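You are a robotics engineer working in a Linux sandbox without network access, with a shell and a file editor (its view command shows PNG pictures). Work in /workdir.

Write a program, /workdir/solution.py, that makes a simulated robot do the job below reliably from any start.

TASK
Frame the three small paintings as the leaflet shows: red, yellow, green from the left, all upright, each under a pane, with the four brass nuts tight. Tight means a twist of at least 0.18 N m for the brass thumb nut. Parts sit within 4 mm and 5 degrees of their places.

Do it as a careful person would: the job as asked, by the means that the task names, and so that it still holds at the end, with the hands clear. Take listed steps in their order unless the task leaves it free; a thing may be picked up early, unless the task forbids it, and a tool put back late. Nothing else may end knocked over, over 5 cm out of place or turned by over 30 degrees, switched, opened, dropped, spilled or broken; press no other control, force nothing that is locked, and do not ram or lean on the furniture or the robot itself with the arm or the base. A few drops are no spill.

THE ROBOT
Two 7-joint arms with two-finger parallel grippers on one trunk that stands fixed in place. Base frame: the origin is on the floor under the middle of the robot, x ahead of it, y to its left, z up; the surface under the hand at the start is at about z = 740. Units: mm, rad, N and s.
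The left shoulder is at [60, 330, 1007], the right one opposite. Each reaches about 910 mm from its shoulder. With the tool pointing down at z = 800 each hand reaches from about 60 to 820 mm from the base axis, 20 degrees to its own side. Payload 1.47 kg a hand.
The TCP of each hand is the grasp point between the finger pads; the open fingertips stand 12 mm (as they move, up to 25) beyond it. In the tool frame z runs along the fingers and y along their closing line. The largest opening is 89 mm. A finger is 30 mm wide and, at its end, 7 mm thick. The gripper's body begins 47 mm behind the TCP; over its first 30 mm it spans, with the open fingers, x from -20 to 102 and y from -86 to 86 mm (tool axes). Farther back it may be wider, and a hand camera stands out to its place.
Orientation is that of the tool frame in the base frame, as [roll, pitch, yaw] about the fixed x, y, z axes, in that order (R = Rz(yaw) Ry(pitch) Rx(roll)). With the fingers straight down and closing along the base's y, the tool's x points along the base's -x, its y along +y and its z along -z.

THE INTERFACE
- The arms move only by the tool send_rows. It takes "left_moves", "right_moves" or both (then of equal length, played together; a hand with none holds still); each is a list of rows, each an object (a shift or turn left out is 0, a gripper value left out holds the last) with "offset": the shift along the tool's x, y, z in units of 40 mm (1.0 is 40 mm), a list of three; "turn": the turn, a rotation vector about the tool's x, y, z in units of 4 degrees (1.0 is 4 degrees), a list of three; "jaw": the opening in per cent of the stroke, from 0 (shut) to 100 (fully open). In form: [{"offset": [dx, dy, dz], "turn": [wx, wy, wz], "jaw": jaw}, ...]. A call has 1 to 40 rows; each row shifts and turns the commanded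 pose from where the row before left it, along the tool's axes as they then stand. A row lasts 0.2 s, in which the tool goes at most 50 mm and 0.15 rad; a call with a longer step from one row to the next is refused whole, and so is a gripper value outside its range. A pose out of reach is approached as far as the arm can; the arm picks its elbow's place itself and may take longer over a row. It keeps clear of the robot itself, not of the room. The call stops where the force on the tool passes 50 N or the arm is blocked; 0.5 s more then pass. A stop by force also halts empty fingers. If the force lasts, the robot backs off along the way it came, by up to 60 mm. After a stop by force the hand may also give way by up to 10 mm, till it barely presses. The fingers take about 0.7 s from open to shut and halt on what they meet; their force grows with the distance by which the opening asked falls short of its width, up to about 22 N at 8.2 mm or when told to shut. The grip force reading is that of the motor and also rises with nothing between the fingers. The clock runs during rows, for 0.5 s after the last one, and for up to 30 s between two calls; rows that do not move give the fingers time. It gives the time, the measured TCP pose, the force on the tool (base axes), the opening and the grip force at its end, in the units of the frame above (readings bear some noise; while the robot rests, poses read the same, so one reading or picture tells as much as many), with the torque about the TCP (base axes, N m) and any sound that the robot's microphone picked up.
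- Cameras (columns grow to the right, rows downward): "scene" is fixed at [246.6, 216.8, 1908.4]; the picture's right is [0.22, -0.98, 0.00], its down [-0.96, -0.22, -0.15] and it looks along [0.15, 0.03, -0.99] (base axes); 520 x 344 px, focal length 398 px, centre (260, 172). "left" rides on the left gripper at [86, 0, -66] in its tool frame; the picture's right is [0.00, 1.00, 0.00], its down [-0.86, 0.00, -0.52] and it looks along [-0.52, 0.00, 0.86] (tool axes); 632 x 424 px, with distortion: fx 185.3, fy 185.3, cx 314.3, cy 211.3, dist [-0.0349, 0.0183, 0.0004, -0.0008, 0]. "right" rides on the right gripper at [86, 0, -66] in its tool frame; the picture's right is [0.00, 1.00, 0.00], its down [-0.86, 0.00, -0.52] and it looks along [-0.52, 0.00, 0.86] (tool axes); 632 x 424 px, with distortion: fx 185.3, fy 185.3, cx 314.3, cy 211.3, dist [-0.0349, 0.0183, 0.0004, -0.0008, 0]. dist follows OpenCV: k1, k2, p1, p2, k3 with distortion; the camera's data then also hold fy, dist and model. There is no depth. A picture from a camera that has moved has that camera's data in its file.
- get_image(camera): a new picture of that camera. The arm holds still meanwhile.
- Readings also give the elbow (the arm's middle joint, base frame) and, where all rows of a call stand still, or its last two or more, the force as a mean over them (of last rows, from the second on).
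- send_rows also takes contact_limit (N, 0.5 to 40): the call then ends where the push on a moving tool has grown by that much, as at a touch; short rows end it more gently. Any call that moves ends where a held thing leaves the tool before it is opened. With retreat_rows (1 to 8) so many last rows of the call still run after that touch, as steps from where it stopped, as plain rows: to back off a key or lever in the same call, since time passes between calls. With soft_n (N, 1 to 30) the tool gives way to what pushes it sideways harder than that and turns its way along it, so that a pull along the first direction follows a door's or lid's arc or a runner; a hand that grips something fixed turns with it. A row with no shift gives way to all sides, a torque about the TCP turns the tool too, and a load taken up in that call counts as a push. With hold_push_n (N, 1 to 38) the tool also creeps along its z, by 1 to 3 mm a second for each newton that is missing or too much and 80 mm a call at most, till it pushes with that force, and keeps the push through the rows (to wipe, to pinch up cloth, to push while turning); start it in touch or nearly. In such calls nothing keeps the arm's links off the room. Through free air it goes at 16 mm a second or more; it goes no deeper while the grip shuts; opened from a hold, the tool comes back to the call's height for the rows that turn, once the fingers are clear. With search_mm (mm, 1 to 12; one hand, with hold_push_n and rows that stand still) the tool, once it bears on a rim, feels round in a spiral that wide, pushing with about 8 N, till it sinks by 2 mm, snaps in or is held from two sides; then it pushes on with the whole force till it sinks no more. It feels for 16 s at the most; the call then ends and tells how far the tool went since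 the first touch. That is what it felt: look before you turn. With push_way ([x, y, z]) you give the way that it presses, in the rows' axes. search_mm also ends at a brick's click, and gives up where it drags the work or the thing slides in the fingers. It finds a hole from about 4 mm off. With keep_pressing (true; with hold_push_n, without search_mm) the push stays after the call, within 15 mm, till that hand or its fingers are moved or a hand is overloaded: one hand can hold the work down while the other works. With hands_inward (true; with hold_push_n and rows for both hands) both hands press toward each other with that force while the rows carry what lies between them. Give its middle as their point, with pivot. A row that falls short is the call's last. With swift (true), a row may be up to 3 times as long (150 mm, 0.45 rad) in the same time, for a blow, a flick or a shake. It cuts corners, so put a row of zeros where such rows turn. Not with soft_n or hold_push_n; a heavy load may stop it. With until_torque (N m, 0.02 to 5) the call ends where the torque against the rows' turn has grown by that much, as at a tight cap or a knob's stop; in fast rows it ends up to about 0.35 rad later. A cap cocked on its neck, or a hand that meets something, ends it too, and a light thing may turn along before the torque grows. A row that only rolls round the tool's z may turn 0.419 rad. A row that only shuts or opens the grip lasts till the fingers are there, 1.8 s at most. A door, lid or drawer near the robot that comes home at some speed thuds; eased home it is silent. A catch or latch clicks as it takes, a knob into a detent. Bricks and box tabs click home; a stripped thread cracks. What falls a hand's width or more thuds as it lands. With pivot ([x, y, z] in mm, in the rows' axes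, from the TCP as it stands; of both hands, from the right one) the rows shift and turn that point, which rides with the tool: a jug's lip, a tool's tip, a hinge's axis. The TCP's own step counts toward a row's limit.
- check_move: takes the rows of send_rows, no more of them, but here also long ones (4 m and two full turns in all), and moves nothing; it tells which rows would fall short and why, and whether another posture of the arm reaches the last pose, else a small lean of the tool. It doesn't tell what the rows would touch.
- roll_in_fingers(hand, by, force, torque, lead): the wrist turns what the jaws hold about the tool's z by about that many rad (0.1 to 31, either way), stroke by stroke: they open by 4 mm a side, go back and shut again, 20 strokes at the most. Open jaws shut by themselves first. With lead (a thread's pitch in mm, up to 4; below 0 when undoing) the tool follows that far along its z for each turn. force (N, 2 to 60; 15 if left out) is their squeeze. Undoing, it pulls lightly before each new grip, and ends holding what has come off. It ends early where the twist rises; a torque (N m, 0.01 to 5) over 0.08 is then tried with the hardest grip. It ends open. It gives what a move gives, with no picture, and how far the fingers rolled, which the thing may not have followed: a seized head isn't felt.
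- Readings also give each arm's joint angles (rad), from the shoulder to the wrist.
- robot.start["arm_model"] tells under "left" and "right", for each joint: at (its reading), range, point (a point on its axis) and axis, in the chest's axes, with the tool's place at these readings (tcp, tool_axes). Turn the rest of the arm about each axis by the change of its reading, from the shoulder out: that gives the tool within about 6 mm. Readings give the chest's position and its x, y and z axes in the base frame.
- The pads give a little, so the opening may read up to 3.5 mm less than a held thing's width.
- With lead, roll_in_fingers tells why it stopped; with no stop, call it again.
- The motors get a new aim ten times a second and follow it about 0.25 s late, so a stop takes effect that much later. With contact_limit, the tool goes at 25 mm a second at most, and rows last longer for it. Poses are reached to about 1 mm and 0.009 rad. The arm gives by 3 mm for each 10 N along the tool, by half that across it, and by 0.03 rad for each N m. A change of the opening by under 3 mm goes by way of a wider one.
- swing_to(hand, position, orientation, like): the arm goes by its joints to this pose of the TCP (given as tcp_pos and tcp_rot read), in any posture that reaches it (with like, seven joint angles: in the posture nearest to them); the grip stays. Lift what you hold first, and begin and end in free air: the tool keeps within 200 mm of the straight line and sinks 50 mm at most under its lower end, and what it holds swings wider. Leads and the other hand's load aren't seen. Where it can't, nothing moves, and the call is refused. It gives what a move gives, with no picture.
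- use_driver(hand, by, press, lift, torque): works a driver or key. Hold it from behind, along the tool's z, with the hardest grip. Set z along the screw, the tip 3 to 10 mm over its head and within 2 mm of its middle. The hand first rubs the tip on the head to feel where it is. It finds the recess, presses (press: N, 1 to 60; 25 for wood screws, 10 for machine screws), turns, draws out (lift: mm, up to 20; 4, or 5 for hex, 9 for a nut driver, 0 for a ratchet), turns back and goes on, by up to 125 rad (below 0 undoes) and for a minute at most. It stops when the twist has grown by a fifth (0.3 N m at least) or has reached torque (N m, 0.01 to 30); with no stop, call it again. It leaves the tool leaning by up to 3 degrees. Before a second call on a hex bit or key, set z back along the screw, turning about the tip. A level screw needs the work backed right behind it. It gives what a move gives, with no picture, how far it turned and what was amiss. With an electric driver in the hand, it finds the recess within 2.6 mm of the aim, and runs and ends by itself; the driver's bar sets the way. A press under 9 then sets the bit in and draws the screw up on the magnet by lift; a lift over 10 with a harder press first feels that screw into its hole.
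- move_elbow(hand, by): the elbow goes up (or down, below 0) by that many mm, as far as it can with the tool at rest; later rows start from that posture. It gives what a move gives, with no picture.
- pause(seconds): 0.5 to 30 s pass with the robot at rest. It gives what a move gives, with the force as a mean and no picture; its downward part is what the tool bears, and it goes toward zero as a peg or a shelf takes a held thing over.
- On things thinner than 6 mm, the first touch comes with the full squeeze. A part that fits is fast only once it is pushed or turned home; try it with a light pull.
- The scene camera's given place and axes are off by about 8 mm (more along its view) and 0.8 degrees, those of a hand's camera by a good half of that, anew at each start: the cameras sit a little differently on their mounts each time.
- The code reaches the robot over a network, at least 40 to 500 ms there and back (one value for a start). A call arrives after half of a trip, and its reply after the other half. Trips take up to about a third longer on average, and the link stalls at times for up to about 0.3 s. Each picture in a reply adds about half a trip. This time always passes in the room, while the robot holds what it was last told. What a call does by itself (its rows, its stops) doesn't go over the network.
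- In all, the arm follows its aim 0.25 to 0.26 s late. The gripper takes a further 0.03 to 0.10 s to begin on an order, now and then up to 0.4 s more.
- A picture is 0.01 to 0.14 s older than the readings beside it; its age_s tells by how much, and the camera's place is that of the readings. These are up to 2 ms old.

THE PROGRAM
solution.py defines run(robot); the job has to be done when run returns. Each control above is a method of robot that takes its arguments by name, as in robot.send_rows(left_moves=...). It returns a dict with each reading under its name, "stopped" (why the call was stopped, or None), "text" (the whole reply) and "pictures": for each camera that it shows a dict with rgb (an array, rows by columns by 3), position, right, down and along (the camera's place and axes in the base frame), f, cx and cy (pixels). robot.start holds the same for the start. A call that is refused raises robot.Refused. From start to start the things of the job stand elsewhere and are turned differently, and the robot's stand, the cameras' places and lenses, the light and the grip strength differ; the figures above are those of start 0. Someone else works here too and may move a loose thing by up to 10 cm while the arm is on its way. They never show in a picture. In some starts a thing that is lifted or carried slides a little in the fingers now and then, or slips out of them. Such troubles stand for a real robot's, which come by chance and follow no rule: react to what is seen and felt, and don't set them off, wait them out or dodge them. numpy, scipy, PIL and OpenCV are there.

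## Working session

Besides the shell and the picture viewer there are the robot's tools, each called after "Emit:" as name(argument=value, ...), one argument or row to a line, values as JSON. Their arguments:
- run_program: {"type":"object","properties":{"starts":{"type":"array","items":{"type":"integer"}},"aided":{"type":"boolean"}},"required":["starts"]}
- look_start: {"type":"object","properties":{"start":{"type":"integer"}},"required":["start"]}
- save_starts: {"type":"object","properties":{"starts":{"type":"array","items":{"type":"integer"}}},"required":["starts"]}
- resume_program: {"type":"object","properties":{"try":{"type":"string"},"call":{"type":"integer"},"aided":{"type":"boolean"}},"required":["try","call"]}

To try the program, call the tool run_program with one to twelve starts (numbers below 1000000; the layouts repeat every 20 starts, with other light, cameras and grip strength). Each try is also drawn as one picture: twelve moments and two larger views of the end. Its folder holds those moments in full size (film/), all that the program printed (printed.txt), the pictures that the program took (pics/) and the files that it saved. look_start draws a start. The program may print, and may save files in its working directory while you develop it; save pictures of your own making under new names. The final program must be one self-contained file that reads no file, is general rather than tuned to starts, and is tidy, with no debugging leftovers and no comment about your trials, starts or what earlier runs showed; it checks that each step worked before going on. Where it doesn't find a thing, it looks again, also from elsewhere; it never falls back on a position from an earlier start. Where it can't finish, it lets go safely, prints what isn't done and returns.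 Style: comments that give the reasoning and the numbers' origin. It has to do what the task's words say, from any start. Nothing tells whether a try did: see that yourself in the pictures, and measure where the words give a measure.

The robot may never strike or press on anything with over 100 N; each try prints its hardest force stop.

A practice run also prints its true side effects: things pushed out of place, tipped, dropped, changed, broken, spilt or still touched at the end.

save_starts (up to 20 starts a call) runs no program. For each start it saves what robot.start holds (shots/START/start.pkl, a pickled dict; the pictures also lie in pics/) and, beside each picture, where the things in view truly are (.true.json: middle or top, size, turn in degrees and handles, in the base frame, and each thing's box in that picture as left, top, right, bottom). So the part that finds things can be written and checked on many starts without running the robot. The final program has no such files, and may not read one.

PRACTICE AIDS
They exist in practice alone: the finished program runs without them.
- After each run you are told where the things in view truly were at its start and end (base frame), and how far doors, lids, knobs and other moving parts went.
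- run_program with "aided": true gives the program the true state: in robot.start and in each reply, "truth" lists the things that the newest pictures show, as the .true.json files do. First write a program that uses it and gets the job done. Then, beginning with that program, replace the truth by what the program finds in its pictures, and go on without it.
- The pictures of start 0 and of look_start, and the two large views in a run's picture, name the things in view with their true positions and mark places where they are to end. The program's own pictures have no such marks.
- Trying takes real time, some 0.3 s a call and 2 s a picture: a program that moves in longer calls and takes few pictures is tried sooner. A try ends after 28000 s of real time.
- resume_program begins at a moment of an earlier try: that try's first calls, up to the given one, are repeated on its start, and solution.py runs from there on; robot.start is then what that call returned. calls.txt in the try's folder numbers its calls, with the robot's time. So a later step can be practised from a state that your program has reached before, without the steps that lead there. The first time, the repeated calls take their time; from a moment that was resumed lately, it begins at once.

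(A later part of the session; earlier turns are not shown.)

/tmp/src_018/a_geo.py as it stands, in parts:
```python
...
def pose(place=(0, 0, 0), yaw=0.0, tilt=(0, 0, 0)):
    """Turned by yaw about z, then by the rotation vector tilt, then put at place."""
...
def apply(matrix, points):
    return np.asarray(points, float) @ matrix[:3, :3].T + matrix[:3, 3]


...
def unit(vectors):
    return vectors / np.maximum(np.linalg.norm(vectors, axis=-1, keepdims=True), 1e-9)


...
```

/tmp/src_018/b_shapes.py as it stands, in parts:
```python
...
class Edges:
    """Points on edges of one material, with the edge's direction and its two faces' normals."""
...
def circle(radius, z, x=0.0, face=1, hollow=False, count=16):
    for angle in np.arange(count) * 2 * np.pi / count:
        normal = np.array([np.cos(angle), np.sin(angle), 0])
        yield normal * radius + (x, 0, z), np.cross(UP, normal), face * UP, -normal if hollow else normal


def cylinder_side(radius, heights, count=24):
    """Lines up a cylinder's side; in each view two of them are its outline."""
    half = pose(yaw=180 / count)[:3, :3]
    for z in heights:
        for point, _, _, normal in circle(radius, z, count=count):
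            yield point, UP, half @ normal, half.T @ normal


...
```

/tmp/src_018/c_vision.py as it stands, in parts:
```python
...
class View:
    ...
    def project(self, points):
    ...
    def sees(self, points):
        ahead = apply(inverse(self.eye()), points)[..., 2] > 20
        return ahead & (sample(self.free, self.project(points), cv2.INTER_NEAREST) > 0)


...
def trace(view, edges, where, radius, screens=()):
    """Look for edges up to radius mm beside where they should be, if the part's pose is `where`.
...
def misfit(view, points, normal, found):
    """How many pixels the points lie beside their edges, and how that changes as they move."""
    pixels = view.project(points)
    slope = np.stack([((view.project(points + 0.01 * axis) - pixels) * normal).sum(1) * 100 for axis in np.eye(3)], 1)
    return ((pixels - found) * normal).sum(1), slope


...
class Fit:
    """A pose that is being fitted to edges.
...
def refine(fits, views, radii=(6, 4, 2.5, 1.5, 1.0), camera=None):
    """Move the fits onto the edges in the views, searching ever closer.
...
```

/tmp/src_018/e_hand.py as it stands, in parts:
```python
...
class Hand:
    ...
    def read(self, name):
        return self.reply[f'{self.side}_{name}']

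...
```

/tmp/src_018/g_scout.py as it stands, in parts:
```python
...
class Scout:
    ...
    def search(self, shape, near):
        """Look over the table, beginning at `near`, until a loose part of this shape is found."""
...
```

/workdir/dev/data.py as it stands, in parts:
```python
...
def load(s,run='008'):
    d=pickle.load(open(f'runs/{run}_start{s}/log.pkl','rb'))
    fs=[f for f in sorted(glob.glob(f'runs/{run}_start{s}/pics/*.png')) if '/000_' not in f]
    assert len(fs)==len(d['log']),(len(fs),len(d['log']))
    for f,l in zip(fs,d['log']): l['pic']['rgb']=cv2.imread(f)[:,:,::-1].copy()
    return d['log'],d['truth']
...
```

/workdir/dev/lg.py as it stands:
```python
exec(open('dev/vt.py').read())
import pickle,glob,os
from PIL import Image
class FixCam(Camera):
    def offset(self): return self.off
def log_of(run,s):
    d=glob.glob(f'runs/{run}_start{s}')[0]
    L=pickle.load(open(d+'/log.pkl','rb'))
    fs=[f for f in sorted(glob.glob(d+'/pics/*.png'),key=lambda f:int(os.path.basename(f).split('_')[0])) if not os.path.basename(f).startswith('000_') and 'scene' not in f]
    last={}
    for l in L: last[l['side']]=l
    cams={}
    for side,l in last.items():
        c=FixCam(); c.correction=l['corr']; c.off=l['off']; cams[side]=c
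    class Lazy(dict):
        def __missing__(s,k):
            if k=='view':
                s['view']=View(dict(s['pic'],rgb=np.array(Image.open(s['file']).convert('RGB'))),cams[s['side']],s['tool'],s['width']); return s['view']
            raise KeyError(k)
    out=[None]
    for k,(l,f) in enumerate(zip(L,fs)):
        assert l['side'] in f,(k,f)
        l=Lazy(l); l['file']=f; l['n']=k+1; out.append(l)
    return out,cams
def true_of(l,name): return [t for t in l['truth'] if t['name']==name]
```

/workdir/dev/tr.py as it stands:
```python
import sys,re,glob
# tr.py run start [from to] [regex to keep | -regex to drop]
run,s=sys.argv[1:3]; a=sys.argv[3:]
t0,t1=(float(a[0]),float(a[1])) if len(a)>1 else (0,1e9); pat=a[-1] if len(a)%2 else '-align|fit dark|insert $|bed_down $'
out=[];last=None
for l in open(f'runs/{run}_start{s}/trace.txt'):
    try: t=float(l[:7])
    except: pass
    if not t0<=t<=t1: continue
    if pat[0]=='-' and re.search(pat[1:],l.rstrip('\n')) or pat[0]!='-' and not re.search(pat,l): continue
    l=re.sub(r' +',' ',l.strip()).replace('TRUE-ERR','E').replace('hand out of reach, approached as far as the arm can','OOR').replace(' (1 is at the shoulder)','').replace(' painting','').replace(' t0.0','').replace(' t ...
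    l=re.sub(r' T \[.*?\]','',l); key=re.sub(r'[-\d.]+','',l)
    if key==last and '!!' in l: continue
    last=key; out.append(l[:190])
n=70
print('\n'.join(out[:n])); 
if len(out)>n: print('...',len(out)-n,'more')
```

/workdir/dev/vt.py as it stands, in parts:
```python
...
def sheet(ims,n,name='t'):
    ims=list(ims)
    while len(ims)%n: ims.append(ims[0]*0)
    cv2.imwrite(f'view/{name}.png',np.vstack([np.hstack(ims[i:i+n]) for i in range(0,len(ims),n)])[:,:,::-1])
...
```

```bash
cd /workdir && cat > dev/slips.py <<'E'
import re,sys,glob
for d in sorted(sum((glob.glob(f'runs/{r}_start*') for r in sys.argv[1:]),[])):
    try: ls=[re.sub(' +',' ',l.strip()) for l in open(d+'/trace.txt')]
    except: continue
    for i,l in enumerate(ls):
        m=re.search('TROUBLE the (.*) slipped',l)
        if m:
            name=m.group(1); j=next((j for j in range(i,len(ls)) if 'inspect' in ls[j] and name in ls[j]),None)
            out=[x for x in ls[j:j+8] if 'measure' in x][:1] if j else []
            print(d[5:],l.split()[0],name,'|',*[re.sub(r'.*\] \(','(',x,1).replace('TRUE-ERR','E') for x in out])
E
python dev/slips.py 014 015 016 017 018; cat dev/mock.py
```

```text
014_start18 115.5 red painting |
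014_start18 115.5 red painting |
014_start18 115.5 red painting |
016_start18 577.0 window mount | (523.2 127.5 765.1 y89.9 t3.8) sup 0.38 n 163 E [ -2.9 -2.5 -20.9] yaw -0.1 tilt 17
016_start18 577.0 window mount | (523.2 127.5 765.1 y89.9 t3.8) sup 0.38 n 163 E [ -2.9 -2.5 -20.9] yaw -0.1 tilt 17
016_start18 577.0 window mount | (523.2 127.5 765.1 y89.9 t3.8) sup 0.38 n 163 E [ -2.9 -2.5 -20.9] yaw -0.1 tilt 17
016_start18 704.2 window mount | (570.3 122.3 789.9 y89.4 t0.1) sup 0.98 n 419 E [-0.7 0.2 -0.1] yaw 0.4 tilt 0
016_start18 704.2 window mount | (570.3 122.3 789.9 y89.4 t0.1) sup 0.98 n 419 E [-0.7 0.2 -0.1] yaw 0.4 tilt 0
016_start18 792.5 window mount | (520.9 127.6 777.0 y89.6 t10.8) sup 0.40 n 170 E [ -2.8 -1.4 -10. ] yaw 0.6 tilt 18
016_start18 792.5 window mount | (520.9 127.6 777.0 y89.6 t10.8) sup 0.40 n 170 E [ -2.8 -1.4 -10. ] yaw 0.6 tilt 18
016_start18 792.5 window mount | (520.9 127.6 777.0 y89.6 t10.8) sup 0.40 n 170 E [ -2.8 -1.4 -10. ] yaw 0.6 tilt 18
016_start18 993.8 window mount | (562.2 188.9 768.4 y-65.5 t2.2) sup 0.38 n 160 E [-5.8 11. 3.4] yaw 0.5 tilt 0
017_start1 392.1 pane | (627.9 -87.7 756.5 y86.8 t3.7) sup 0.87 n 112 E [-0.2 0.3 0.5] yaw -0.2 tilt 4
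017_start1 656.6 window mount | (542.7 403.7 786.1 y89.6 t0.3)
017_start18 1213.2 long rail |
017_start2 372.7 pane | (449.0 144.4 755.7 y-20.7 t2.2) sup 0.34 n 52 E [-1.9 7.4 -9.3] yaw -0.7 tilt 0
018_start12 178.5 yellow painting | (524.2 214.9 739.7 y-77.8 t12.4) sup 0.32 n 46 E [ -9.4 38.3 -25.4] yaw 3.2 tilt 0
018_start12 398.4 green painting |
018_start18 501.4 window mount | (545.9 128.7 753.9 y84.2 t4.8) sup 0.19 n 79 E [ -0.2 -23.2 -25.1] yaw -0.8 tilt 6
018_start18 625.2 short rail | (396.1 -329.8 748.0 y-92.9 t7.2) sup 0.87 n 204 E [-0.2 0.4 -0.1] yaw 0.1 tilt 7
018_start8 204.0 green painting | (496.3 77.1 758.0 y-111.5 t12.1) sup 1.00 n 144 E [ 0.5 -0.5 -0. ] yaw 0.5 tilt 12
018_start8 276.7 pane | (625.7 -84.0 753.9 y92.5 t0.6) sup 0.82 n 81 E [-0.3 -0. -0.1] yaw 0.5 tilt 0
018_start8 452.4 window mount | (555.1 407.7 758.5 y-20.7 t3.8) sup 1.00 n 424 E [-0.1 -0.3 -0.5] yaw -0.7 tilt 4
# a kinematic stand-in: no pictures, no physics; catches programming errors and tries the planner
exec(open('dev/lg.py').read())
import time
class Mock:
    class Refused(Exception): pass
    def __init__(s):
        s.T={'left':tool_pose((410,215,1040),0),'right':tool_pose((420,-200,1080),0)}; s.w={'left':88.7,'right':88.7}; s.start=s.reply(); s.floor=lambda T:0
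    def reply(s,stopped=None):
        r={'stopped':stopped,'chest position':[0,0,1007],'clock':0,'text':''}
        for h in s.T:
            r[h+'_tcp_pos']=s.T[h][:3,3].tolist(); r[h+'_tcp_rot']=Rotation.from_matrix(s.T[h][:3,:3]).as_euler('xyz').tolist(); r[h+'_width']=s.w[h]
            r[h+'_joint angles']=[0]*7
        return r
    def send_rows(s,left_moves=None,right_moves=None,contact_limit=None):
        h='left' if left_moves else 'right'
        for row in left_moves or right_moves:
            o,t=np.array(row.get('offset',(0,0,0)))*40,np.array(row.get('turn',(0,0,0)))*4
            assert np.linalg.norm(o)<=50 and np.linalg.norm(t)<=8.6,(o,t)
            s.T[h]=s.T[h]@pose(o,tilt=t)
            if 'jaw' in row: s.w[h]=max(row['jaw']*.887,s.grip if row['jaw']==0 else 0)
            if contact_limit and s.T[h][2,3]-fingertip(s.w[h])<s.floor(s.w[h]):
                s.T[h][2,3]=s.floor(s.w[h])+fingertip(s.w[h]); return s.reply('touch')
        return s.reply()
    def roll_in_fingers(s,hand,**k): s.w[hand]=38; return s.reply('the twist at the wrist rose to the torque asked for')
class MJ(Job):
    def inspect(s,hand,part,tool=None):
        s.look_from_both_sides(hand,part.shape,part.pose,tool); s.robot.floor=lambda w:0; return True
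    def sight(s,hand,placed): 
        if hand.part.shape is NUT: s.robot.floor=lambda w:740+49+14-10.5
    def locate_frame(s,hand): s.robot.floor=lambda w:0
    def pick(s,part,move):
        print('   pick',part.shape.name,move.hand.side,'%.1f'%move.cost,'lean',move.grip.lean,'w',move.grip.width,'seat' if move.seat else 'RELAY',move.goal[:2,3].round()); s.robot.grip=move.grip.width; Job.pick(s,part,move)
    def touch(s,hand,where,headroom=7):
        s.robot.floor=lambda w:where[2,3]; r=Job.touch(s,hand,where,headroom); s.robot.floor=lambda w:0
        if hand.stretch(hand.tool())>REACH or abs(hand.wrist(hand.tool()))>WRIST_RANGE: print('   TOUCH OUT OF REACH',hand.stretch(hand.tool()),hand.wrist(hand.tool()))
        return r
    def survey(s): pass
Hand.view=lambda s:None
_refine=refine
def refine(fits,views,*a,**k):
    if views[0] is None: fits[0].support=1; return fits[0]
    return _refine(fits,views,*a,**k)
for s in map(int,sys.argv[2:]):
    t0=time.time(); L,cams=log_of(sys.argv[1],s); V=[L[n]['view'] for n in (1,2,3,4)]
    j=MJ(Mock()); j.map_table(V); l=L[14]; r=j.room; r.frame=l['frame']; r.leaflet=l['leaflet']
    T={(t['name'],tuple(t['centre'])):t for n in (1,2,3,4) for t in L[n]['truth']}.values()
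    r.loose=[Part(SH[t['name']],tpose(t)) for t in T if t['name'] in SH and t['name']!='frame back']
    print('==',s,len(r.loose)); j.do(); j.finish(); print(len(r.filled),'filled %.0f s'%(time.time()-t0))
print([ (e.material,len(e.point)) for e in r.landmarks()])/workdir/dev/slips.py:10: DeprecationWarning: 'count' is passed as positional argument
  print(d[5:],l.split()[0],name,'|',*[re.sub(r'.*\] \(','(',x,1).replace('TRUE-ERR','E') for x in out])
```

```bash
cd /workdir && cat > /tmp/a.py <<'E'
exec(open('dev/lg.py').read())
L,cams=log_of('018',5)
for t in L[109]['truth']: print(t)
ims=[]
for n in (78,79,80,81,109,110,74,75):
    t=min(true_of(L[n],'brass thumb nut'),key=lambda t:np.linalg.norm(np.array(t['centre'][:2])-((578,12) if n>75 else (490,-366))))
    v=L[n]['view']; p=v.project(np.array([t['centre']]))[0].astype(int)
    im=np.pad(v.lens['rgb'],((60,60),(60,60),(0,0)))[p[1]+20:p[1]+100,p[0]+20:p[0]+100]
    ims.append(cv2.resize(im,None,fx=4,fy=4,interpolation=cv2.INTER_CUBIC))
sheet(ims,4)
E
python /tmp/a.py
```

```text
{'name': 'frame back', 'centre': [560.0, 125.0, 765.0], 'size': [290.0, 144.0, 50.0], 'yaw': -31.0, 'tilt': 0, 'foot_top_z': [740.0, 790.0]}
{'name': 'red painting', 'centre': [490.0, 167.0, 757.0], 'size': [52.0, 76.0, 6.0], 'yaw': -32.0, 'tilt': 0, 'foot_top_z': [754.0, 760.0]}
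{'name': 'acrylic pane', 'centre': [490.0, 168.0, 762.0], 'size': [52.0, 76.0, 4.0], 'yaw': -32.0, 'tilt': 0, 'foot_top_z': [760.0, 764.0]}
{'name': 'yellow painting', 'centre': [560.0, 125.0, 757.0], 'size': [52.0, 76.0, 6.0], 'yaw': -31.0, 'tilt': 0, 'foot_top_z': [754.0, 760.0]}
{'name': 'acrylic pane', 'centre': [560.0, 125.0, 762.0], 'size': [52.0, 76.0, 4.0], 'yaw': -31.0, 'tilt': 0, 'foot_top_z': [760.0, 764.0]}
{'name': 'green painting', 'centre': [630.0, 83.0, 757.0], 'size': [52.0, 76.0, 6.0], 'yaw': -32.0, 'tilt': 0, 'foot_top_z': [754.0, 760.0]}
{'name': 'acrylic pane', 'centre': [629.0, 83.0, 762.0], 'size': [52.0, 76.0, 4.0], 'yaw': -31.0, 'tilt': 0, 'foot_top_z': [760.0, 764.0]}
{'name': 'window mount', 'centre': [560.0, 124.0, 767.0], 'size': [290.0, 144.0, 4.0], 'yaw': -31.0, 'tilt': 0, 'foot_top_z': [765.0, 769.0]}
{'name': 'short frame rail', 'centre': [674.0, 56.0, 776.0], 'size': [144.0, 24.0, 14.0], 'yaw': -121.0, 'tilt': 0, 'foot_top_z': [769.0, 783.0]}
{'name': 'long frame rail', 'centre': [592.0, 176.0, 776.0], 'size': [290.0, 24.0, 14.0], 'yaw': -31.0, 'tilt': 0, 'foot_top_z': [768.0, 784.0]}
{'name': 'short frame rail', 'centre': [445.0, 194.0, 776.0], 'size': [144.0, 24.0, 14.0], 'yaw': 59.0, 'tilt': 0, 'foot_top_z': [769.0, 783.0]}
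{'name': 'long frame rail', 'centre': [529.0, 73.0, 776.0], 'size': [290.0, 24.0, 14.0], 'yaw': 149.0, 'tilt': 0, 'foot_top_z': [769.0, 783.0]}
{'name': 'brass thumb nut', 'centre': [642.0, 4.0, 789.0], 'size': [26.0, 25.0, 14.0], 'yaw': 52.0, 'tilt': 0, 'foot_top_z': [782.0, 796.0]}
{'name': 'brass thumb nut', 'centre': [578.0, 12.0, 747.0], 'size': [26.0, 25.0, 14.0], 'yaw': -127.0, 'tilt': 180, 'foot_top_z': [740.0, 754.0]}
{'name': 'brass thumb nut', 'centre': [477.0, 245.0, 789.0], 'size': [26.0, 25.0, 14.0], 'yaw': 94.0, 'tilt': 0, 'foot_top_z': [782.0, 796.0]}
{'name': 'brass thumb nut', 'centre': [415.0, 143.0, 789.0], 'size': [26.0, 25.0, 14.0], 'yaw': -177.0, 'tilt': 0, 'foot_top_z': [782.0, 796.0]}
```

View /workdir/view/t.png

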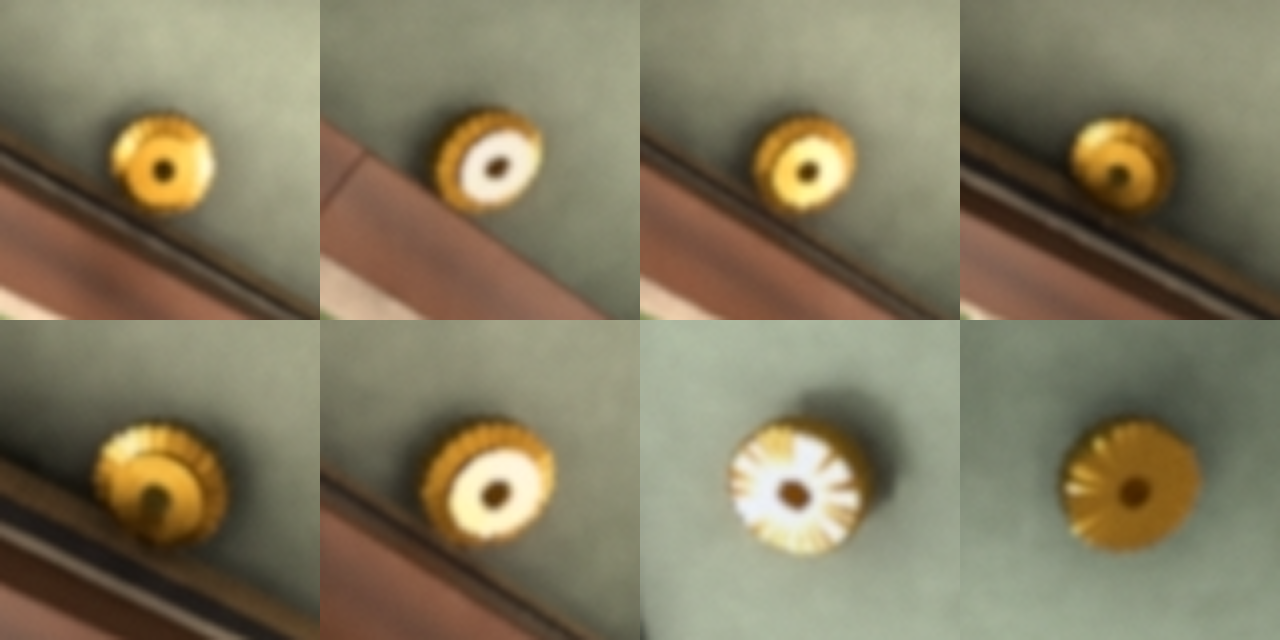

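```bash
cd /workdir && cat > /tmp/a.py <<'E'
exec(open('dev/lg.py').read())
ims=[];c=[]
for s in (5,10,18,17):
  L,cams=log_of('018',s)
  for l in L[60:]:
    for t in true_of(l,'brass thumb nut'):
        e=cams[l['side']]; eye=apply(l['tool'],(86,0,-66)); d=np.array(t['centre'])-eye; r=np.linalg.norm(d); el=np.degrees(np.arcsin(-d[2]/r))
        if r<190 and el<50: c.append((r+el*2,s,l['n'],t,l))
c.sort(key=lambda x:x[0])
for r,s,n,t,l in c:
    v=l['view']
    if not v.sees(np.array([t['centre']]))[0]: continue
    p=v.project(np.array([t['centre']]))[0].astype(int)
    im=np.pad(v.lens['rgb'],((60,60),(60,60),(0,0)))[p[1]+20:p[1]+100,p[0]+20:p[0]+100]
    ims.append(cv2.resize(im,None,fx=4,fy=4,interpolation=cv2.INTER_CUBIC)); print(s,n,t['centre'],l['stack'][-1])
    if len(ims)==12: break
sheet(ims,4)
E
python /tmp/a.py
```

```text
5 73 [456.0, 206.0, 819.0] sight
17 65 [531.0, 251.0, 819.0] sight
18 74 [613.0, 220.0, 820.0] sight
17 69 [543.0, 134.0, 815.0] sight
5 69 [440.0, 103.0, 816.0] sight
17 77 [338.0, 94.0, 818.0] sight
10 95 [667.0, 44.0, 816.0] sight
5 88 [642.0, -40.0, 818.0] sight
10 84 [462.0, 43.0, 818.0] sight
10 88 [467.0, 164.0, 816.0] sight
18 82 [628.0, -53.0, 819.0] sight
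5 77 [643.0, -42.0, 815.0] sight
```

View /workdir/view/t.png

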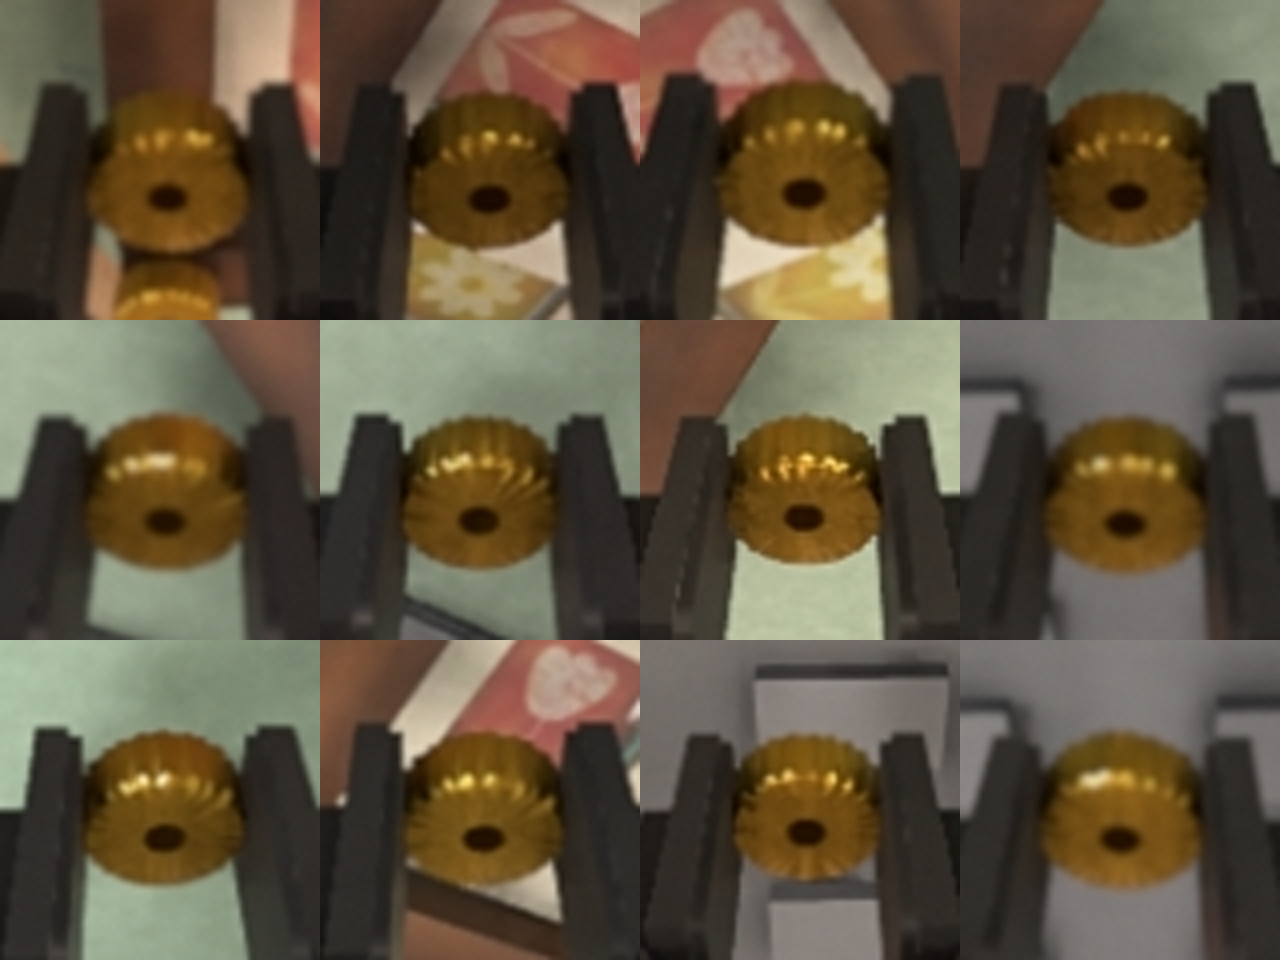

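```bash
cd /workdir && cat > dev/n1.py <<'E'
exec(open('dev/lg.py').read())
S=[]
for s in (5,10,18,17,9,19,6):
  L,cams=log_of('018',s)
  for l in L[50:]:
    if l['stack'][-1] in('pick','inspect','sight') and any(n=='long rail' for n,_ in l['filled']):
      for t in true_of(l,'brass thumb nut'):
        if t['tilt'] in(0,180) and t['centre'][2] in (747,753):
          d=np.array(t['centre'])-apply(l['tool'],(86,0,-66))
          if np.linalg.norm(d)<200 and l['view'].sees(np.array([t['centre']]))[0]: S.append((l['view'],t,s))
print(len(S))
def res(edges,flip):
    out=[]
    for v,t,s in S:
        if (t['tilt']==180)!=flip: continue
        w=pose(t['centre'])@pose(tilt=(180*flip,0,0))@pose((0,0,-7))
        f=refine([Fit([Edges('bore',circle(3.3,0 if flip else 14,face=-1 if flip else 1,hollow=True))],w,(1,1,.01,.01,.01,.01))],[v],(1.5,1))
        P,n,q,g=trace(v,edges,f.pose,2.5)
        if g.any():
            e,sl=misfit(v,P[g],n[g],q[g]); loc=P[g]-f.pose[:3,3]; rad=unit(loc*(1,1,0))
            out+=list(zip(e,(sl*rad).sum(1),sl@f.pose[:3,2]))
    o=np.array(out); w=np.ones(len(o))
    for _ in range(20):
        x=np.linalg.lstsq(o[:,1:]*w[:,None],-o[:,0]*w,rcond=None)[0]; r=o[:,0]+o[:,1:]@x; w=1/np.sqrt(1+(r/.4)**2)
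    return len(o),x,np.median(abs(r)),np.median(-o[:,0]/np.linalg.norm(o[:,1:],axis=1))
for flip in (False,True):
  print('top',res(Edges('brass',circle(12.2,13.6,count=24)),flip))
  print('bot',res(Edges('brass',circle(12.2,4,face=-1,count=24)),flip))
  print('side',res(Edges('brass',cylinder_side(12.4,(6,9,12))),flip))
E
python dev/n1.py
```

```text
207
top (2263, array([0.02, 0.27]), np.float64(0.2623182197878029), np.float64(0.16600023084964566))
bot (1750, array([ 0.68, -0.12]), np.float64(0.2809994455449205), np.float64(0.6291207797790752))
side (1021, array([   -0.15, -5952.36]), np.float64(0.8237449174903382), np.float64(-0.0047920690024562335))
top (189, array([-0.63,  3.08]), np.float64(0.7259874496172205), np.float64(-0.032019995688875286))
bot (343, array([0.96, 0.99]), np.float64(0.38193671931280293), np.float64(0.5737097098333328))
side (125, array([    0.36, -4428.97]), np.float64(0.4616398436054715), np.float64(0.3342830990652552))
```

```bash
cd /workdir && python dev/tr.py 018 14 'TROUBLE|===== pane|!!|touch|search|NOT F' | head -50; echo; python dev/tr.py 018 3 1290 1772 'TROUBLE|pick|feel|jaw|measure' | cut -c1-140
```

```text
57.1 touch -> 23.1
151.0 touch -> 19.6
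202.0 touch -> 19.5
251.6 touch -> 19.4
251.6 fill ===== pane [-82. 0. 20.]
291.9 touch -> 23.5
291.9 fill ===== pane [ 0. 0. 20.]
340.9 touch -> 26.8
359.3 touch -> 26.7
384.7 touch -> 23.6
384.7 fill ===== pane [82. 0. 20.]
433.6 touch -> 28.2
454.5 touch -> 26.6
476.4 touch -> 26.7
493.8 touch -> 26.9
516.9 touch -> 26.9
529.4 TROUBLE the pane does not lie flat in its pocket
529.4 fill ===== pane [82. 0. 20.]
551.5 inspect -> NOT FOUND
551.5 search pane
610.2 inspect -> NOT FOUND
651.1 inspect -> NOT FOUND
672.6 inspect -> NOT FOUND
690.4 inspect -> NOT FOUND
704.7 inspect -> NOT FOUND
712.1 inspect -> NOT FOUND
724.4 inspect -> NOT FOUND
724.4 TROUBLE no pane is to be found
724.4 search pane
767.5 inspect -> NOT FOUND
835.4 inspect -> NOT FOUND
845.4 inspect -> NOT FOUND
857.4 inspect -> NOT FOUND
875.5 inspect -> NOT FOUND
882.4 inspect -> NOT FOUND
894.5 inspect -> NOT FOUND
909.5 inspect -> NOT FOUND
909.5 TROUBLE no pane is to be found
909.5 search pane
950.5 fill ===== pane [82. 0. 20.]
962.4 touch -> 24.1
1014.3 touch -> 30.3
1066.1 touch -> 42.5
1128.3 touch -> 45.3
1186.0 touch -> 45.2
1231.6 touch -> 42.2
1279.0 touch -> 42.2
1340.5 touch -> 45.8
1356.4 touch -> 42.0
1589.4 touch -> 56.1

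1297.9 feel -> left 7.2 of 12.7 tips 749.4 part F [-0.9, 0.2, 0.5] stop
1299.1 TROUBLE the fingers met something beside the nut
1306.7 measure # [83, 84] (528.0 -294.6 746.1 y0.1 t4.7) sup 0.85 n 77 E [-0.5 0.4 0. ] yaw 0.0
1306.7 pick right cost 12.0 grip (0.0 0.0 29.0 y180.0) goal (448.0 -48.0 740.0 y0.0) RELAY j [-0.045, 0.089, 0.005, 2.374, 0.003, 0.675, -0.
1320.0 feel -> left 0.8 of 12.1 tips 749.8 part F [-0.4, -0.2, 0.1]
1321.2 jaw -> 0: w 25.6 f 28 tips 749.9 F [1.5, -0.4, 1.0]
1330.7 feel -> left 6.9 of 16.0 tips 745.6 part [446.6 -47.3 740.5] F [-0.9, -0.2, -0.3] stop
1331.9 jaw -> 38: w 37.7 f 0 tips 746.3 F [-0.6, 0.2, 0.9]
1349.5 measure # [86, 87] (446.8 -47.7 740.0 y-3.2 t1.5) sup 0.87 n 79 E [-0.1 -0.6 0. ] yaw 0.0
1349.5 pick left cost 0.0 grip (0.0 0.0 29.0 y180.0) goal (678.7 208.1 782.0 y45.5) seat j [0.836, 0.454, 0.063, 1.869, -0.035, 0.819, 0.918
1363.5 feel -> left -0.6 of 13.1 tips 743.0 part F [-0.2, 0.0, 0.2]
1364.8 jaw -> 0: w 25.2 f 27 tips 742.4 F [-0.6, 0.9, 0.3]
1379.8 feel -> left 3.3 of 6.8 tips 791.4 part [678.9 208.4 788.2] F [1.7, 0.0, -1.5] stop
1530.6 feel -> left 6.1 of 19.0 tips 795.8 part F [-0.1, 1.2, 1.0] stop
1543.8 measure # [90, 91] (456.2 -265.1 739.8 y12.9 t5.3) sup 0.83 n 76 E [-0.7 -0.5 -0.2] yaw 0.0
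1543.8 pick left cost 4.3 grip (0.0 0.0 29.0 y90.0) goal (710.9 92.5 782.0 y135.6) seat j [-0.129, -0.468, -0.503, 2.391, -0.239, 1.18, -0.4
1565.1 feel -> left 7.5 of 13.0 tips 749.3 part F [-0.1, 0.3, 0.7] stop
1566.3 TROUBLE the fingers met something beside the nut
1574.6 measure # [93, 94] (453.8 -264.1 739.2 y3.8 t9.9) sup 0.84 n 76 E [-2. 0.1 -0.9] yaw 0.0
1574.6 measure # [93, 94] (453.4 -264.8 739.2 y-12.4 t12.1) sup 0.82 n 75 E [-2.3 -0.3 -1. ] yaw 0.0
1596.7 measure # [96, 97] (456.1 -265.2 740.0 y-5.5 t6.5) sup 0.86 n 78 E [-0.7 -0.5 -0.1] yaw 0.0
1596.7 TROUBLE a nut was not where it had been
1616.3 measure # [98, 99] (455.5 -262.9 740.9 y-3.1 t7.2) sup 0.78 n 72 E [-0.8 0.6 0.8] yaw 0.0
1616.3 pick right cost 12.2 grip (0.0 0.0 29.0 y180.0) goal (448.0 -48.0 740.0 y0.0) RELAY j [-0.63, -0.4, -0.07, 2.391, -0.026, 1.154, -0.6
1638.9 feel -> left 7.4 of 12.6 tips 749.4 part F [-0.6, -0.3, 0.5] stop
1640.1 TROUBLE the fingers met something beside the nut
1650.1 measure # [101, 102] (456.0 -264.8 739.9 y5.9 t4.1) sup 0.85 n 77 E [-0.8 -0.4 -0.1] yaw 0.0
1650.1 pick left cost 4.9 grip (0.0 0.0 29.0 y90.0) goal (710.9 92.5 782.0 y135.6) seat j [0.312, -0.625, -0.845, 2.351, -0.476, 1.274, -0.2
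1671.2 feel -> left 6.7 of 12.7 tips 748.9 part F [0.5, -0.9, 1.0] stop
1672.6 jaw -> 0: w 0.0 f 23 tips 752.3 F [0.9, 1.7, 5.2]
1674.4 jaw -> 40: w 39.9 f 0 tips 751.9 F [0.0, 0.7, -0.5]
1674.4 TROUBLE the fingers did not close on the nut as they should
1684.3 measure # [104, 105] (467.0 -270.5 753.4 y-4.0 t37.6) sup 0.16 n 15 E [27.2 -4.4 12. ] yaw 0.0
1684.3 measure # [104, 105] (435.1 -266.5 740.1 y6.0 t7.5) sup 0.83 n 76 E [-0.6 0.6 0. ] yaw 0.0
1684.3 pick right cost 17.8 grip (0.0 0.0 29.0 y-90.0) goal (448.0 -48.0 740.0 y0.0) RELAY j [-0.909, -0.405, 0.192, 2.393, 0.08, 1.147, -0.
1706.5 feel -> left -0.7 of 13.0 tips 740.6 part F [0.5, 0.5, 0.6]
1707.7 jaw -> 0: w 24.9 f 28 tips 740.5 F [0.1, 0.2, 0.4]
1717.4 feel -> left 7.1 of 16.0 tips 743.7 part [449.5 -47.5 740.7] F [-0.2, -0.1, -0.3] stop
1718.6 jaw -> 37: w 36.8 f 0 tips 743.6 F [-2.5, 0.7, -0.4]
1738.5 measure # [107, 108] (448.0 -48.2 739.5 y-3.5 t5.8) sup 0.88 n 81 E [-1.3 -0.1 -0.6] yaw 0.0
1738.5 pick left cost 0.2 grip (0.0 0.0 29.0 y-150.0) goal (710.9 92.5 782.0 y15.6) seat j [0.815, 0.459, 0.08, 1.854, -0.049, 0.836, 0.918]
1750.0 feel -> left 8.1 of 13.3 tips 749.3 part F [-0.3, 0.2, 1.4] stop
1751.2 TROUBLE the fingers met something beside the nut
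1759.6 measure # [110, 111] (449.3 -47.2 740.2 y-4.8 t3.1) sup 0.80 n 74 E [-0.6 0.4 0.2] yaw 0.0
1759.6 pick left cost 3.8 grip (0.0 0.0 29.0 y120.0) goal (710.9 92.5 782.0 y105.6) seat j [0.579, 0.283, 0.283, 2.138, -0.115, 0.731, -0.17
1771.7 feel -> left 6.0 of 12.5 tips 748.8 part F [-0.3, 0.7, 1.1] stop
```

```bash
cd /workdir && python dev/tr.py 018 14 384 552 '-fit dark|untw' | cut -c1-160; python dev/tr.py 018 14 935 963 '-fit dark|untw' | cut -c1-160
```

```text
384.7 feel -> left 5.8 of 14.0 tips 763.4 part F [0.4, -0.2, 0.9] stop
384.7 touch -> 23.6
384.7 fill ===== pane [82. 0. 20.]
384.7 inspect right pane (594.0 -266.0 747.0 y89.2)
392.6 measure # [33, 34] (589.9 -261.5 753.7 y90.2 t1.0) sup 0.85 n 84 E [-0.1 0.5 -0.3] yaw 0.2
392.6 pick right cost 0.0 grip (0.0 0.0 22.8 y90.0) goal (556.1 59.8 759.8 y101.8) seat j [0.03, 0.293, -0.017, 2.086, 0.01, 0.763, 0.016]
396.8 fit teal # [35] sup 0.99 n 71 moved [-0.32 0.27 -0.44] [ 0.19 -0.3 0.12]
399.4 align 2.6s miss 1.01 [-0.06 -0.71 0.47] [ 0.14 -0.13 -0.22]
400.9 feel -> left 0.6 of 5.8 tips 756.0 part F [0.3, -0.5, -0.3]
402.1 jaw -> 57: w 56.6 f 0 tips 754.0 F [-0.4, 0.6, 0.0]
407.7 align 5.6s miss 0.87 [-0.07 0.54 -0.51] [-0.14 0.28 -0.27]
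409.3 jaw -> 0: w 51.8 f 26 tips 753.2 F [-0.1, 0.0, -0.6]
410.6 insert
414.9 held # 36 sup 0.93 n 41 moved [-0.03 0.08 -0.5 ] [ 0.33 0.14 -0.24]
414.9 track_frame -> True (538.9 139.9 739.9 y-78.3) E [-0.1 -0.1 -0.1] yaw 0.7
414.9 sight -> (513.5 50.2 810.4 y102.2 t0.5) E [-0.5 0.2 -0.6] yaw 0.2 elbow [226.1, -220.4, 1228.5]
423.9 align 5.6s miss 0.97 [-0.3 -0.54 -0.56] [ 0.1 -0.13 -0.01]
425.4 feel -> left 1.4 of 4.1 tips 763.8 part [556.1 61.2 764. ] F [1.0, -0.3, 1.2]
426.5 jaw -> 64: w 63.9 f 0 tips 764.9 F [-0.2, -0.3, -0.2]
426.5 bed_down
432.1 align 1.1s miss 1.97 [ 0.1 -0.49 -1.91] [ 0.09 -0.17 -0. ]
433.6 feel -> left 9.4 of 14.0 tips 768.1 part F [-0.2, 0.7, 1.1] stop
433.6 touch -> 28.2
443.4 align 5.6s miss 1.66 [ 0.28 -0.01 -1.4 ] [ 0.19 0.11 -0.29]
445.1 feel -> left -0.9 of 6.4 tips 765.7 part F [-0.6, -0.4, 0.8]
446.3 jaw -> 51: w 52.0 f 2 tips 763.9 F [0.2, -1.3, 1.7]
447.4 jaw -> 64: w 64.1 f 0 tips 765.9 F [0.3, 0.0, 0.2]
453.0 align 1.2s miss 2.04 [-0.98 -1.22 -1.31] [ 0.09 0.11 -0.4 ]
454.5 feel -> left 8.4 of 14.0 tips 766.5 part F [-0.6, -0.1, 1.0] stop
454.5 touch -> 26.6
463.8 align 3.4s miss 1.08 [0.01 0.28 0.59] [ 0.21 -0.13 -0.24]
465.1 feel -> left -0.9 of 4.4 tips 767.6 part F [-0.5, -0.7, 0.4]
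466.2 jaw -> 75: w 75.7 f 1 tips 764.0 F [0.9, -0.2, 2.2]
467.3 jaw -> 88: w 87.6 f 0 tips 767.0 F [-0.2, 0.3, 1.3]
474.7 align 1.2s miss 2.46 [ 1.19 1.16 -1.81] [-0.32 -0.11 -0.12]
476.4 feel -> left 8.0 of 14.0 tips 766.5 part F [0.9, 0.7, 1.0] stop
476.4 touch -> 26.7
483.1 align 2.3s miss 0.75 [0.36 0.11 0.2 ] [ 0.19 -0. -0.17]
484.6 feel -> left -0.1 of 4.8 tips 766.3 part F [-0.5, 0.2, 0.0]
485.7 jaw -> 51: w 52.2 f 2 tips 764.2 F [-0.3, 0.1, 0.5]
486.8 jaw -> 64: w 63.7 f 0 tips 766.4 F [-0.1, -1.1, -0.2]
492.4 align 1.1s miss 1.38 [ 0.02 -1.12 -0.81] [ 0.09 -0.11 -0.12]
493.8 feel -> left 9.1 of 14.0 tips 766.7 part F [0.0, 0.2, 1.3] stop
493.8 touch -> 26.9
504.3 align 4.5s miss 0.68 [ 0.21 -0.19 -0.01] [-0.09 -0.19 -0.18]
505.8 feel -> left 0.4 of 5.0 tips 769.1 part F [0.1, 0.0, 0.6]
506.9 jaw -> 75: w 76.1 f 1 tips 766.1 F [2.0, -0.4, 3.0]
508.1 jaw -> 88: w 87.8 f 0 tips 769.2 F [-0.1, 0.7, 0.5]
515.4 align 1.1s miss 1.12 [ 0.12 -0.08 -1.11] [ 0.09 -0.17 0.11]
516.9 feel -> left 8.9 of 14.0 tips 766.8 part F [-0.2, -0.3, 0.3] stop
516.9 touch -> 26.9
525.7 align 4.6s miss 0.77 [ 0.05 -0.36 -0.2 ] [-0.04 -0.63 -0.06]
527.2 feel -> left 0.4 of 5.2 tips 766.9 part F [-0.3, -0.7, -0.2]
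528.3 jaw -> 51: w 51.6 f 1 tips 764.9 F [-0.2, 0.2, -0.4]
529.4 jaw -> 64: w 64.3 f 0 tips 765.9 F [0.9, -0.3, 1.7]
529.4 TROUBLE the pane does not lie flat in its pocket
529.4 fill ===== pane [82. 0. 20.]
529.4 inspect left pane (556.1 61.2 764.0 y101.8 t0.3)
545.7 measure # [37, 38] (551.1 60.4 761.9 y104.4 t19.7) sup 0.34 n 33 E [-7.3 1.9 -0.2] yaw 2.4 tilt 4
545.7 measure # [37, 38] (535.8 15.2 760.4 y92.2 t10.2) sup 0.22 n 18 E [-21.9 -43.7 -1.6] yaw -9.8 tilt 4
551.5 measure # [39, 40] (531.9 14.7 761.9 y99.3 t14.5) sup 0.16 n 13 E [-26.4 -43.9 -0.2] yaw -2.7 tilt 4
551.5 inspect -> NOT FOUND
551.5 search pane
937.4 inspect left pane (530.0 128.0 747.0 y-80.0)
942.3 measure # [122, 123] (529.9 128.7 740.0 y-80.2 t0.2) sup 0.25 n 1 E [ -9.1 -11.3 -20. ] yaw -1.2
942.3 measure # [122, 123] (533.0 132.5 747.0 y-80.0) sup 0.00 n 0 E [ -6. -7.5 -13. ] yaw -1.0
942.3 measure # [122, 123] (556.8 58.3 760.8 y-76.9 t3.5) sup 0.80 n 73 E [-1.3 -0.7 -1.2] yaw 1.1 tilt 4
950.5 measure # [124, 125] (557.5 59.8 762.8 y-77.7 t2.6) sup 0.57 n 46 E [-0.5 0.9 0.8] yaw 0.3 tilt 4
950.5 fill ===== pane [82. 0. 20.]
950.5 inspect left pane (557.5 59.8 762.8 y-77.7 t2.6)
955.2 measure # [126, 127] (557.1 61.1 763.4 y-77.7 t7.5) sup 0.57 n 43 E [-1.1 2.3 1.3] yaw 0.3 tilt 4
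955.2 bed_down
960.8 align 1.2s miss 0.98 [-0.34 0.13 -0.91] [0.21 0.29 0.11]
962.4 feel -> left 6.3 of 14.0 tips 763.9 part F [-0.4, 1.2, 0.4] stop
962.4 touch -> 24.1
962.4 fill ===== window mount [ 0. 0. 24.]
962.4 inspect left window mount (492.0 404.0 753.0 y1.7)
```

```bash
cd /workdir && for s in 3 5 6 9 10 11 14 17 18 19 8; do echo -n "$s: "; awk '/===== /{name=$4" "$5} /touch ->/{printf "%s ", $NF}' runs/018_start$s/trace.txt; echo; done; for s in 0 1 2 4 7 13 15 16; do echo -n "$s: "; awk '/touch ->/{printf "%s ", $NF}' runs/017_start$s/trace.txt; echo; done
```

```text
3: 23.7 27.3 19.4 19.4 19.4 23.4 23.6 23.5 28.1 42.0 42.1 42.1 42.1 56.1 55.8 55.8 61.3 56.0 56.0 56.0 56.0 55.9 
5: 24.0 19.4 19.3 19.3 23.2 23.1 26.6 23.3 27.9 41.9 41.9 41.8 42.1 55.9 55.8 49.4 56.0 
6: 24.2 19.4 19.6 19.5 26.2 26.4 23.2 23.4 23.2 27.9 42.0 42.2 46.2 41.8 42.1 56.0 55.7 56.1 55.8 55.8 55.8 55.9 56.1 
9: 24.2 19.3 19.6 19.5 23.5 23.3 23.4 28.0 42.1 41.8 42.1 42.1 55.9 56.0 56.0 57.8 56.0 55.9 55.9 56.0 56.0 
10: 24.3 19.4 19.3 19.4 23.4 23.3 23.6 28.0 42.2 42.0 42.0 42.0 56.1 55.7 56.1 56.0 56.0 56.2 55.9 55.9 
11: 23.7 19.3 19.2 19.3 23.3 23.2 25.2 25.3 23.2 27.9 41.9 41.6 41.9 41.8 55.8 55.8 55.9 55.9 55.8 55.8 55.8 55.9 
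14: 23.1 19.6 19.5 19.4 23.5 26.8 26.7 23.6 28.2 26.6 26.7 26.9 26.9 24.1 30.3 42.5 45.3 45.2 42.2 42.2 45.8 42.0 56.1 56.1 56.2 56.4 56.3 56.4 56.2 56.2 
17: 24.6 19.3 19.3 19.3 23.1 23.2 23.1 27.9 41.7 41.8 41.9 41.9 55.7 55.7 56.0 56.0 55.9 55.9 55.9 55.8 
18: 23.6 19.1 19.2 19.4 26.6 23.4 23.4 23.4 28.0 41.9 42.0 42.0 41.9 56.1 55.7 55.8 56.0 55.9 55.8 56.1 56.0 
19: 24.5 19.4 19.6 19.4 23.2 23.4 23.4 27.9 42.0 42.0 42.0 42.0 56.0 56.1 55.9 55.8 56.1 55.8 56.0 55.9 
8: 23.8 19.1 19.3 19.3 23.4 23.2 23.9 31.1 31.2 31.1 31.2 31.0 31.0 31.0 31.0 31.3 31.3 
0: 24.6 19.1 19.1 19.2 23.0 26.4 26.3 23.0 23.0 
1: 24.1 19.3 19.4 19.5 23.5 23.4 23.5 
2: 23.9 19.6 19.4 19.5 23.4 26.9 23.4 23.3 
4: 23.2 19.5 19.4 19.3 23.5 23.5 23.4 
7: 24.5 19.4 19.4 19.2 23.2 23.3 23.2 
13: 24.6 19.3 19.2 19.4 23.3 23.2 26.4 26.4 23.4 
15: 24.0 19.3 19.4 19.3 23.4 26.8 23.4 23.0 
16: 24.1 19.6 19.3 19.4 23.2 26.9 26.6 23.3 23.5 
```

```bash
cd /workdir && cat > /tmp/a.py <<'E'
import pickle
s=pickle.load(open('shots/0/start.pkl','rb'))
print(s['arm_model']['left']); print(s.keys())
E
python /tmp/a.py; cat runs/018_start18/printed.txt; ls dev
```

```text
{'at': [0.65624, -0.39532, -0.28397, 2.20522, -0.1117, 1.31895, -2.7201], 'range': [[-3.05433, 3.05433], [-2.02458, 2.05949], [-3.05433, 3.05433], [-0.05236, 3.15905], [-3.05433, 3.05433], [-1.65806, 3.10669], [-3.05433, 3.05433]], 'point': [[60.0, 330.0, 0.0], [60.0, 330.0, 0.0], [-29.4, 398.9, 270.4], [16.4, 382.1, 289.8], [340.2, 246.6, 279.1], [340.2, 246.6, 279.1], [409.6, 215.5, 182.1]], 'axis': [[0.0, 0.0, -1.0], [0.6102, 0.7922, 0.0], [0.3051, -0.235, -0.9229], [0.3809, 0.9183, -0.1079], [-0.8839, 0.3959, 0.2492], [0.4088, 0.9126, 0.0], [-0.0001, 0.0001, 1.0]], 'slides': [False, False, False, False, False, False, False], 'tcp': [409.6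, 215.5, 32.3], 'tool_axes': [[-1.0, -0.0004, -0.0001], [-0.0004, 1.0, -0.0001], [0.0001, -0.0001, -1.0]]}
dict_keys(['stopped', 'text', 'clock', 'left_tcp_pos', 'left_tcp_rot', 'left_wrist_force', 'left_torque', 'left_width', 'left_gripper_force', 'left_joint angles', 'left_elbow', 'right_tcp_pos', 'right_tcp_rot', 'right_wrist_force', 'right_torque', 'right_width', 'right_gripper_force', 'right_joint angles', 'right_elbow', 'chest position', 'chest axes', 'pictures', 'arm_model'])
Trying again: the window mount slipped out of the left hand.
Trying again: the short rail slipped out of the right hand.
The three paintings are framed and the four nuts are tight.
1739.3 END real 2920 s
armlib.py
build.py
cal0.pkl
cam0.py
col.py
collect.py
data.py
ed.py
exp10.py
exp15.py
exp9.py
geo1.py
geo2.py
geo3.py
geo4.py
hook.py
lay.py
lg.py
mock.py
n1.py
nuts.py
slips.py
t1.py
t2.py
t3.py
t4.py
t5.py
t6.py
t7.py
t8.py
t9.py
tile.py
tr.py
u1.py
u2.py
u3.py
u4.py
u5.py
u6.py
u7.py
u8.py
v1.py
v2.py
v3.py
v4.py
vt.py
w1.py
```

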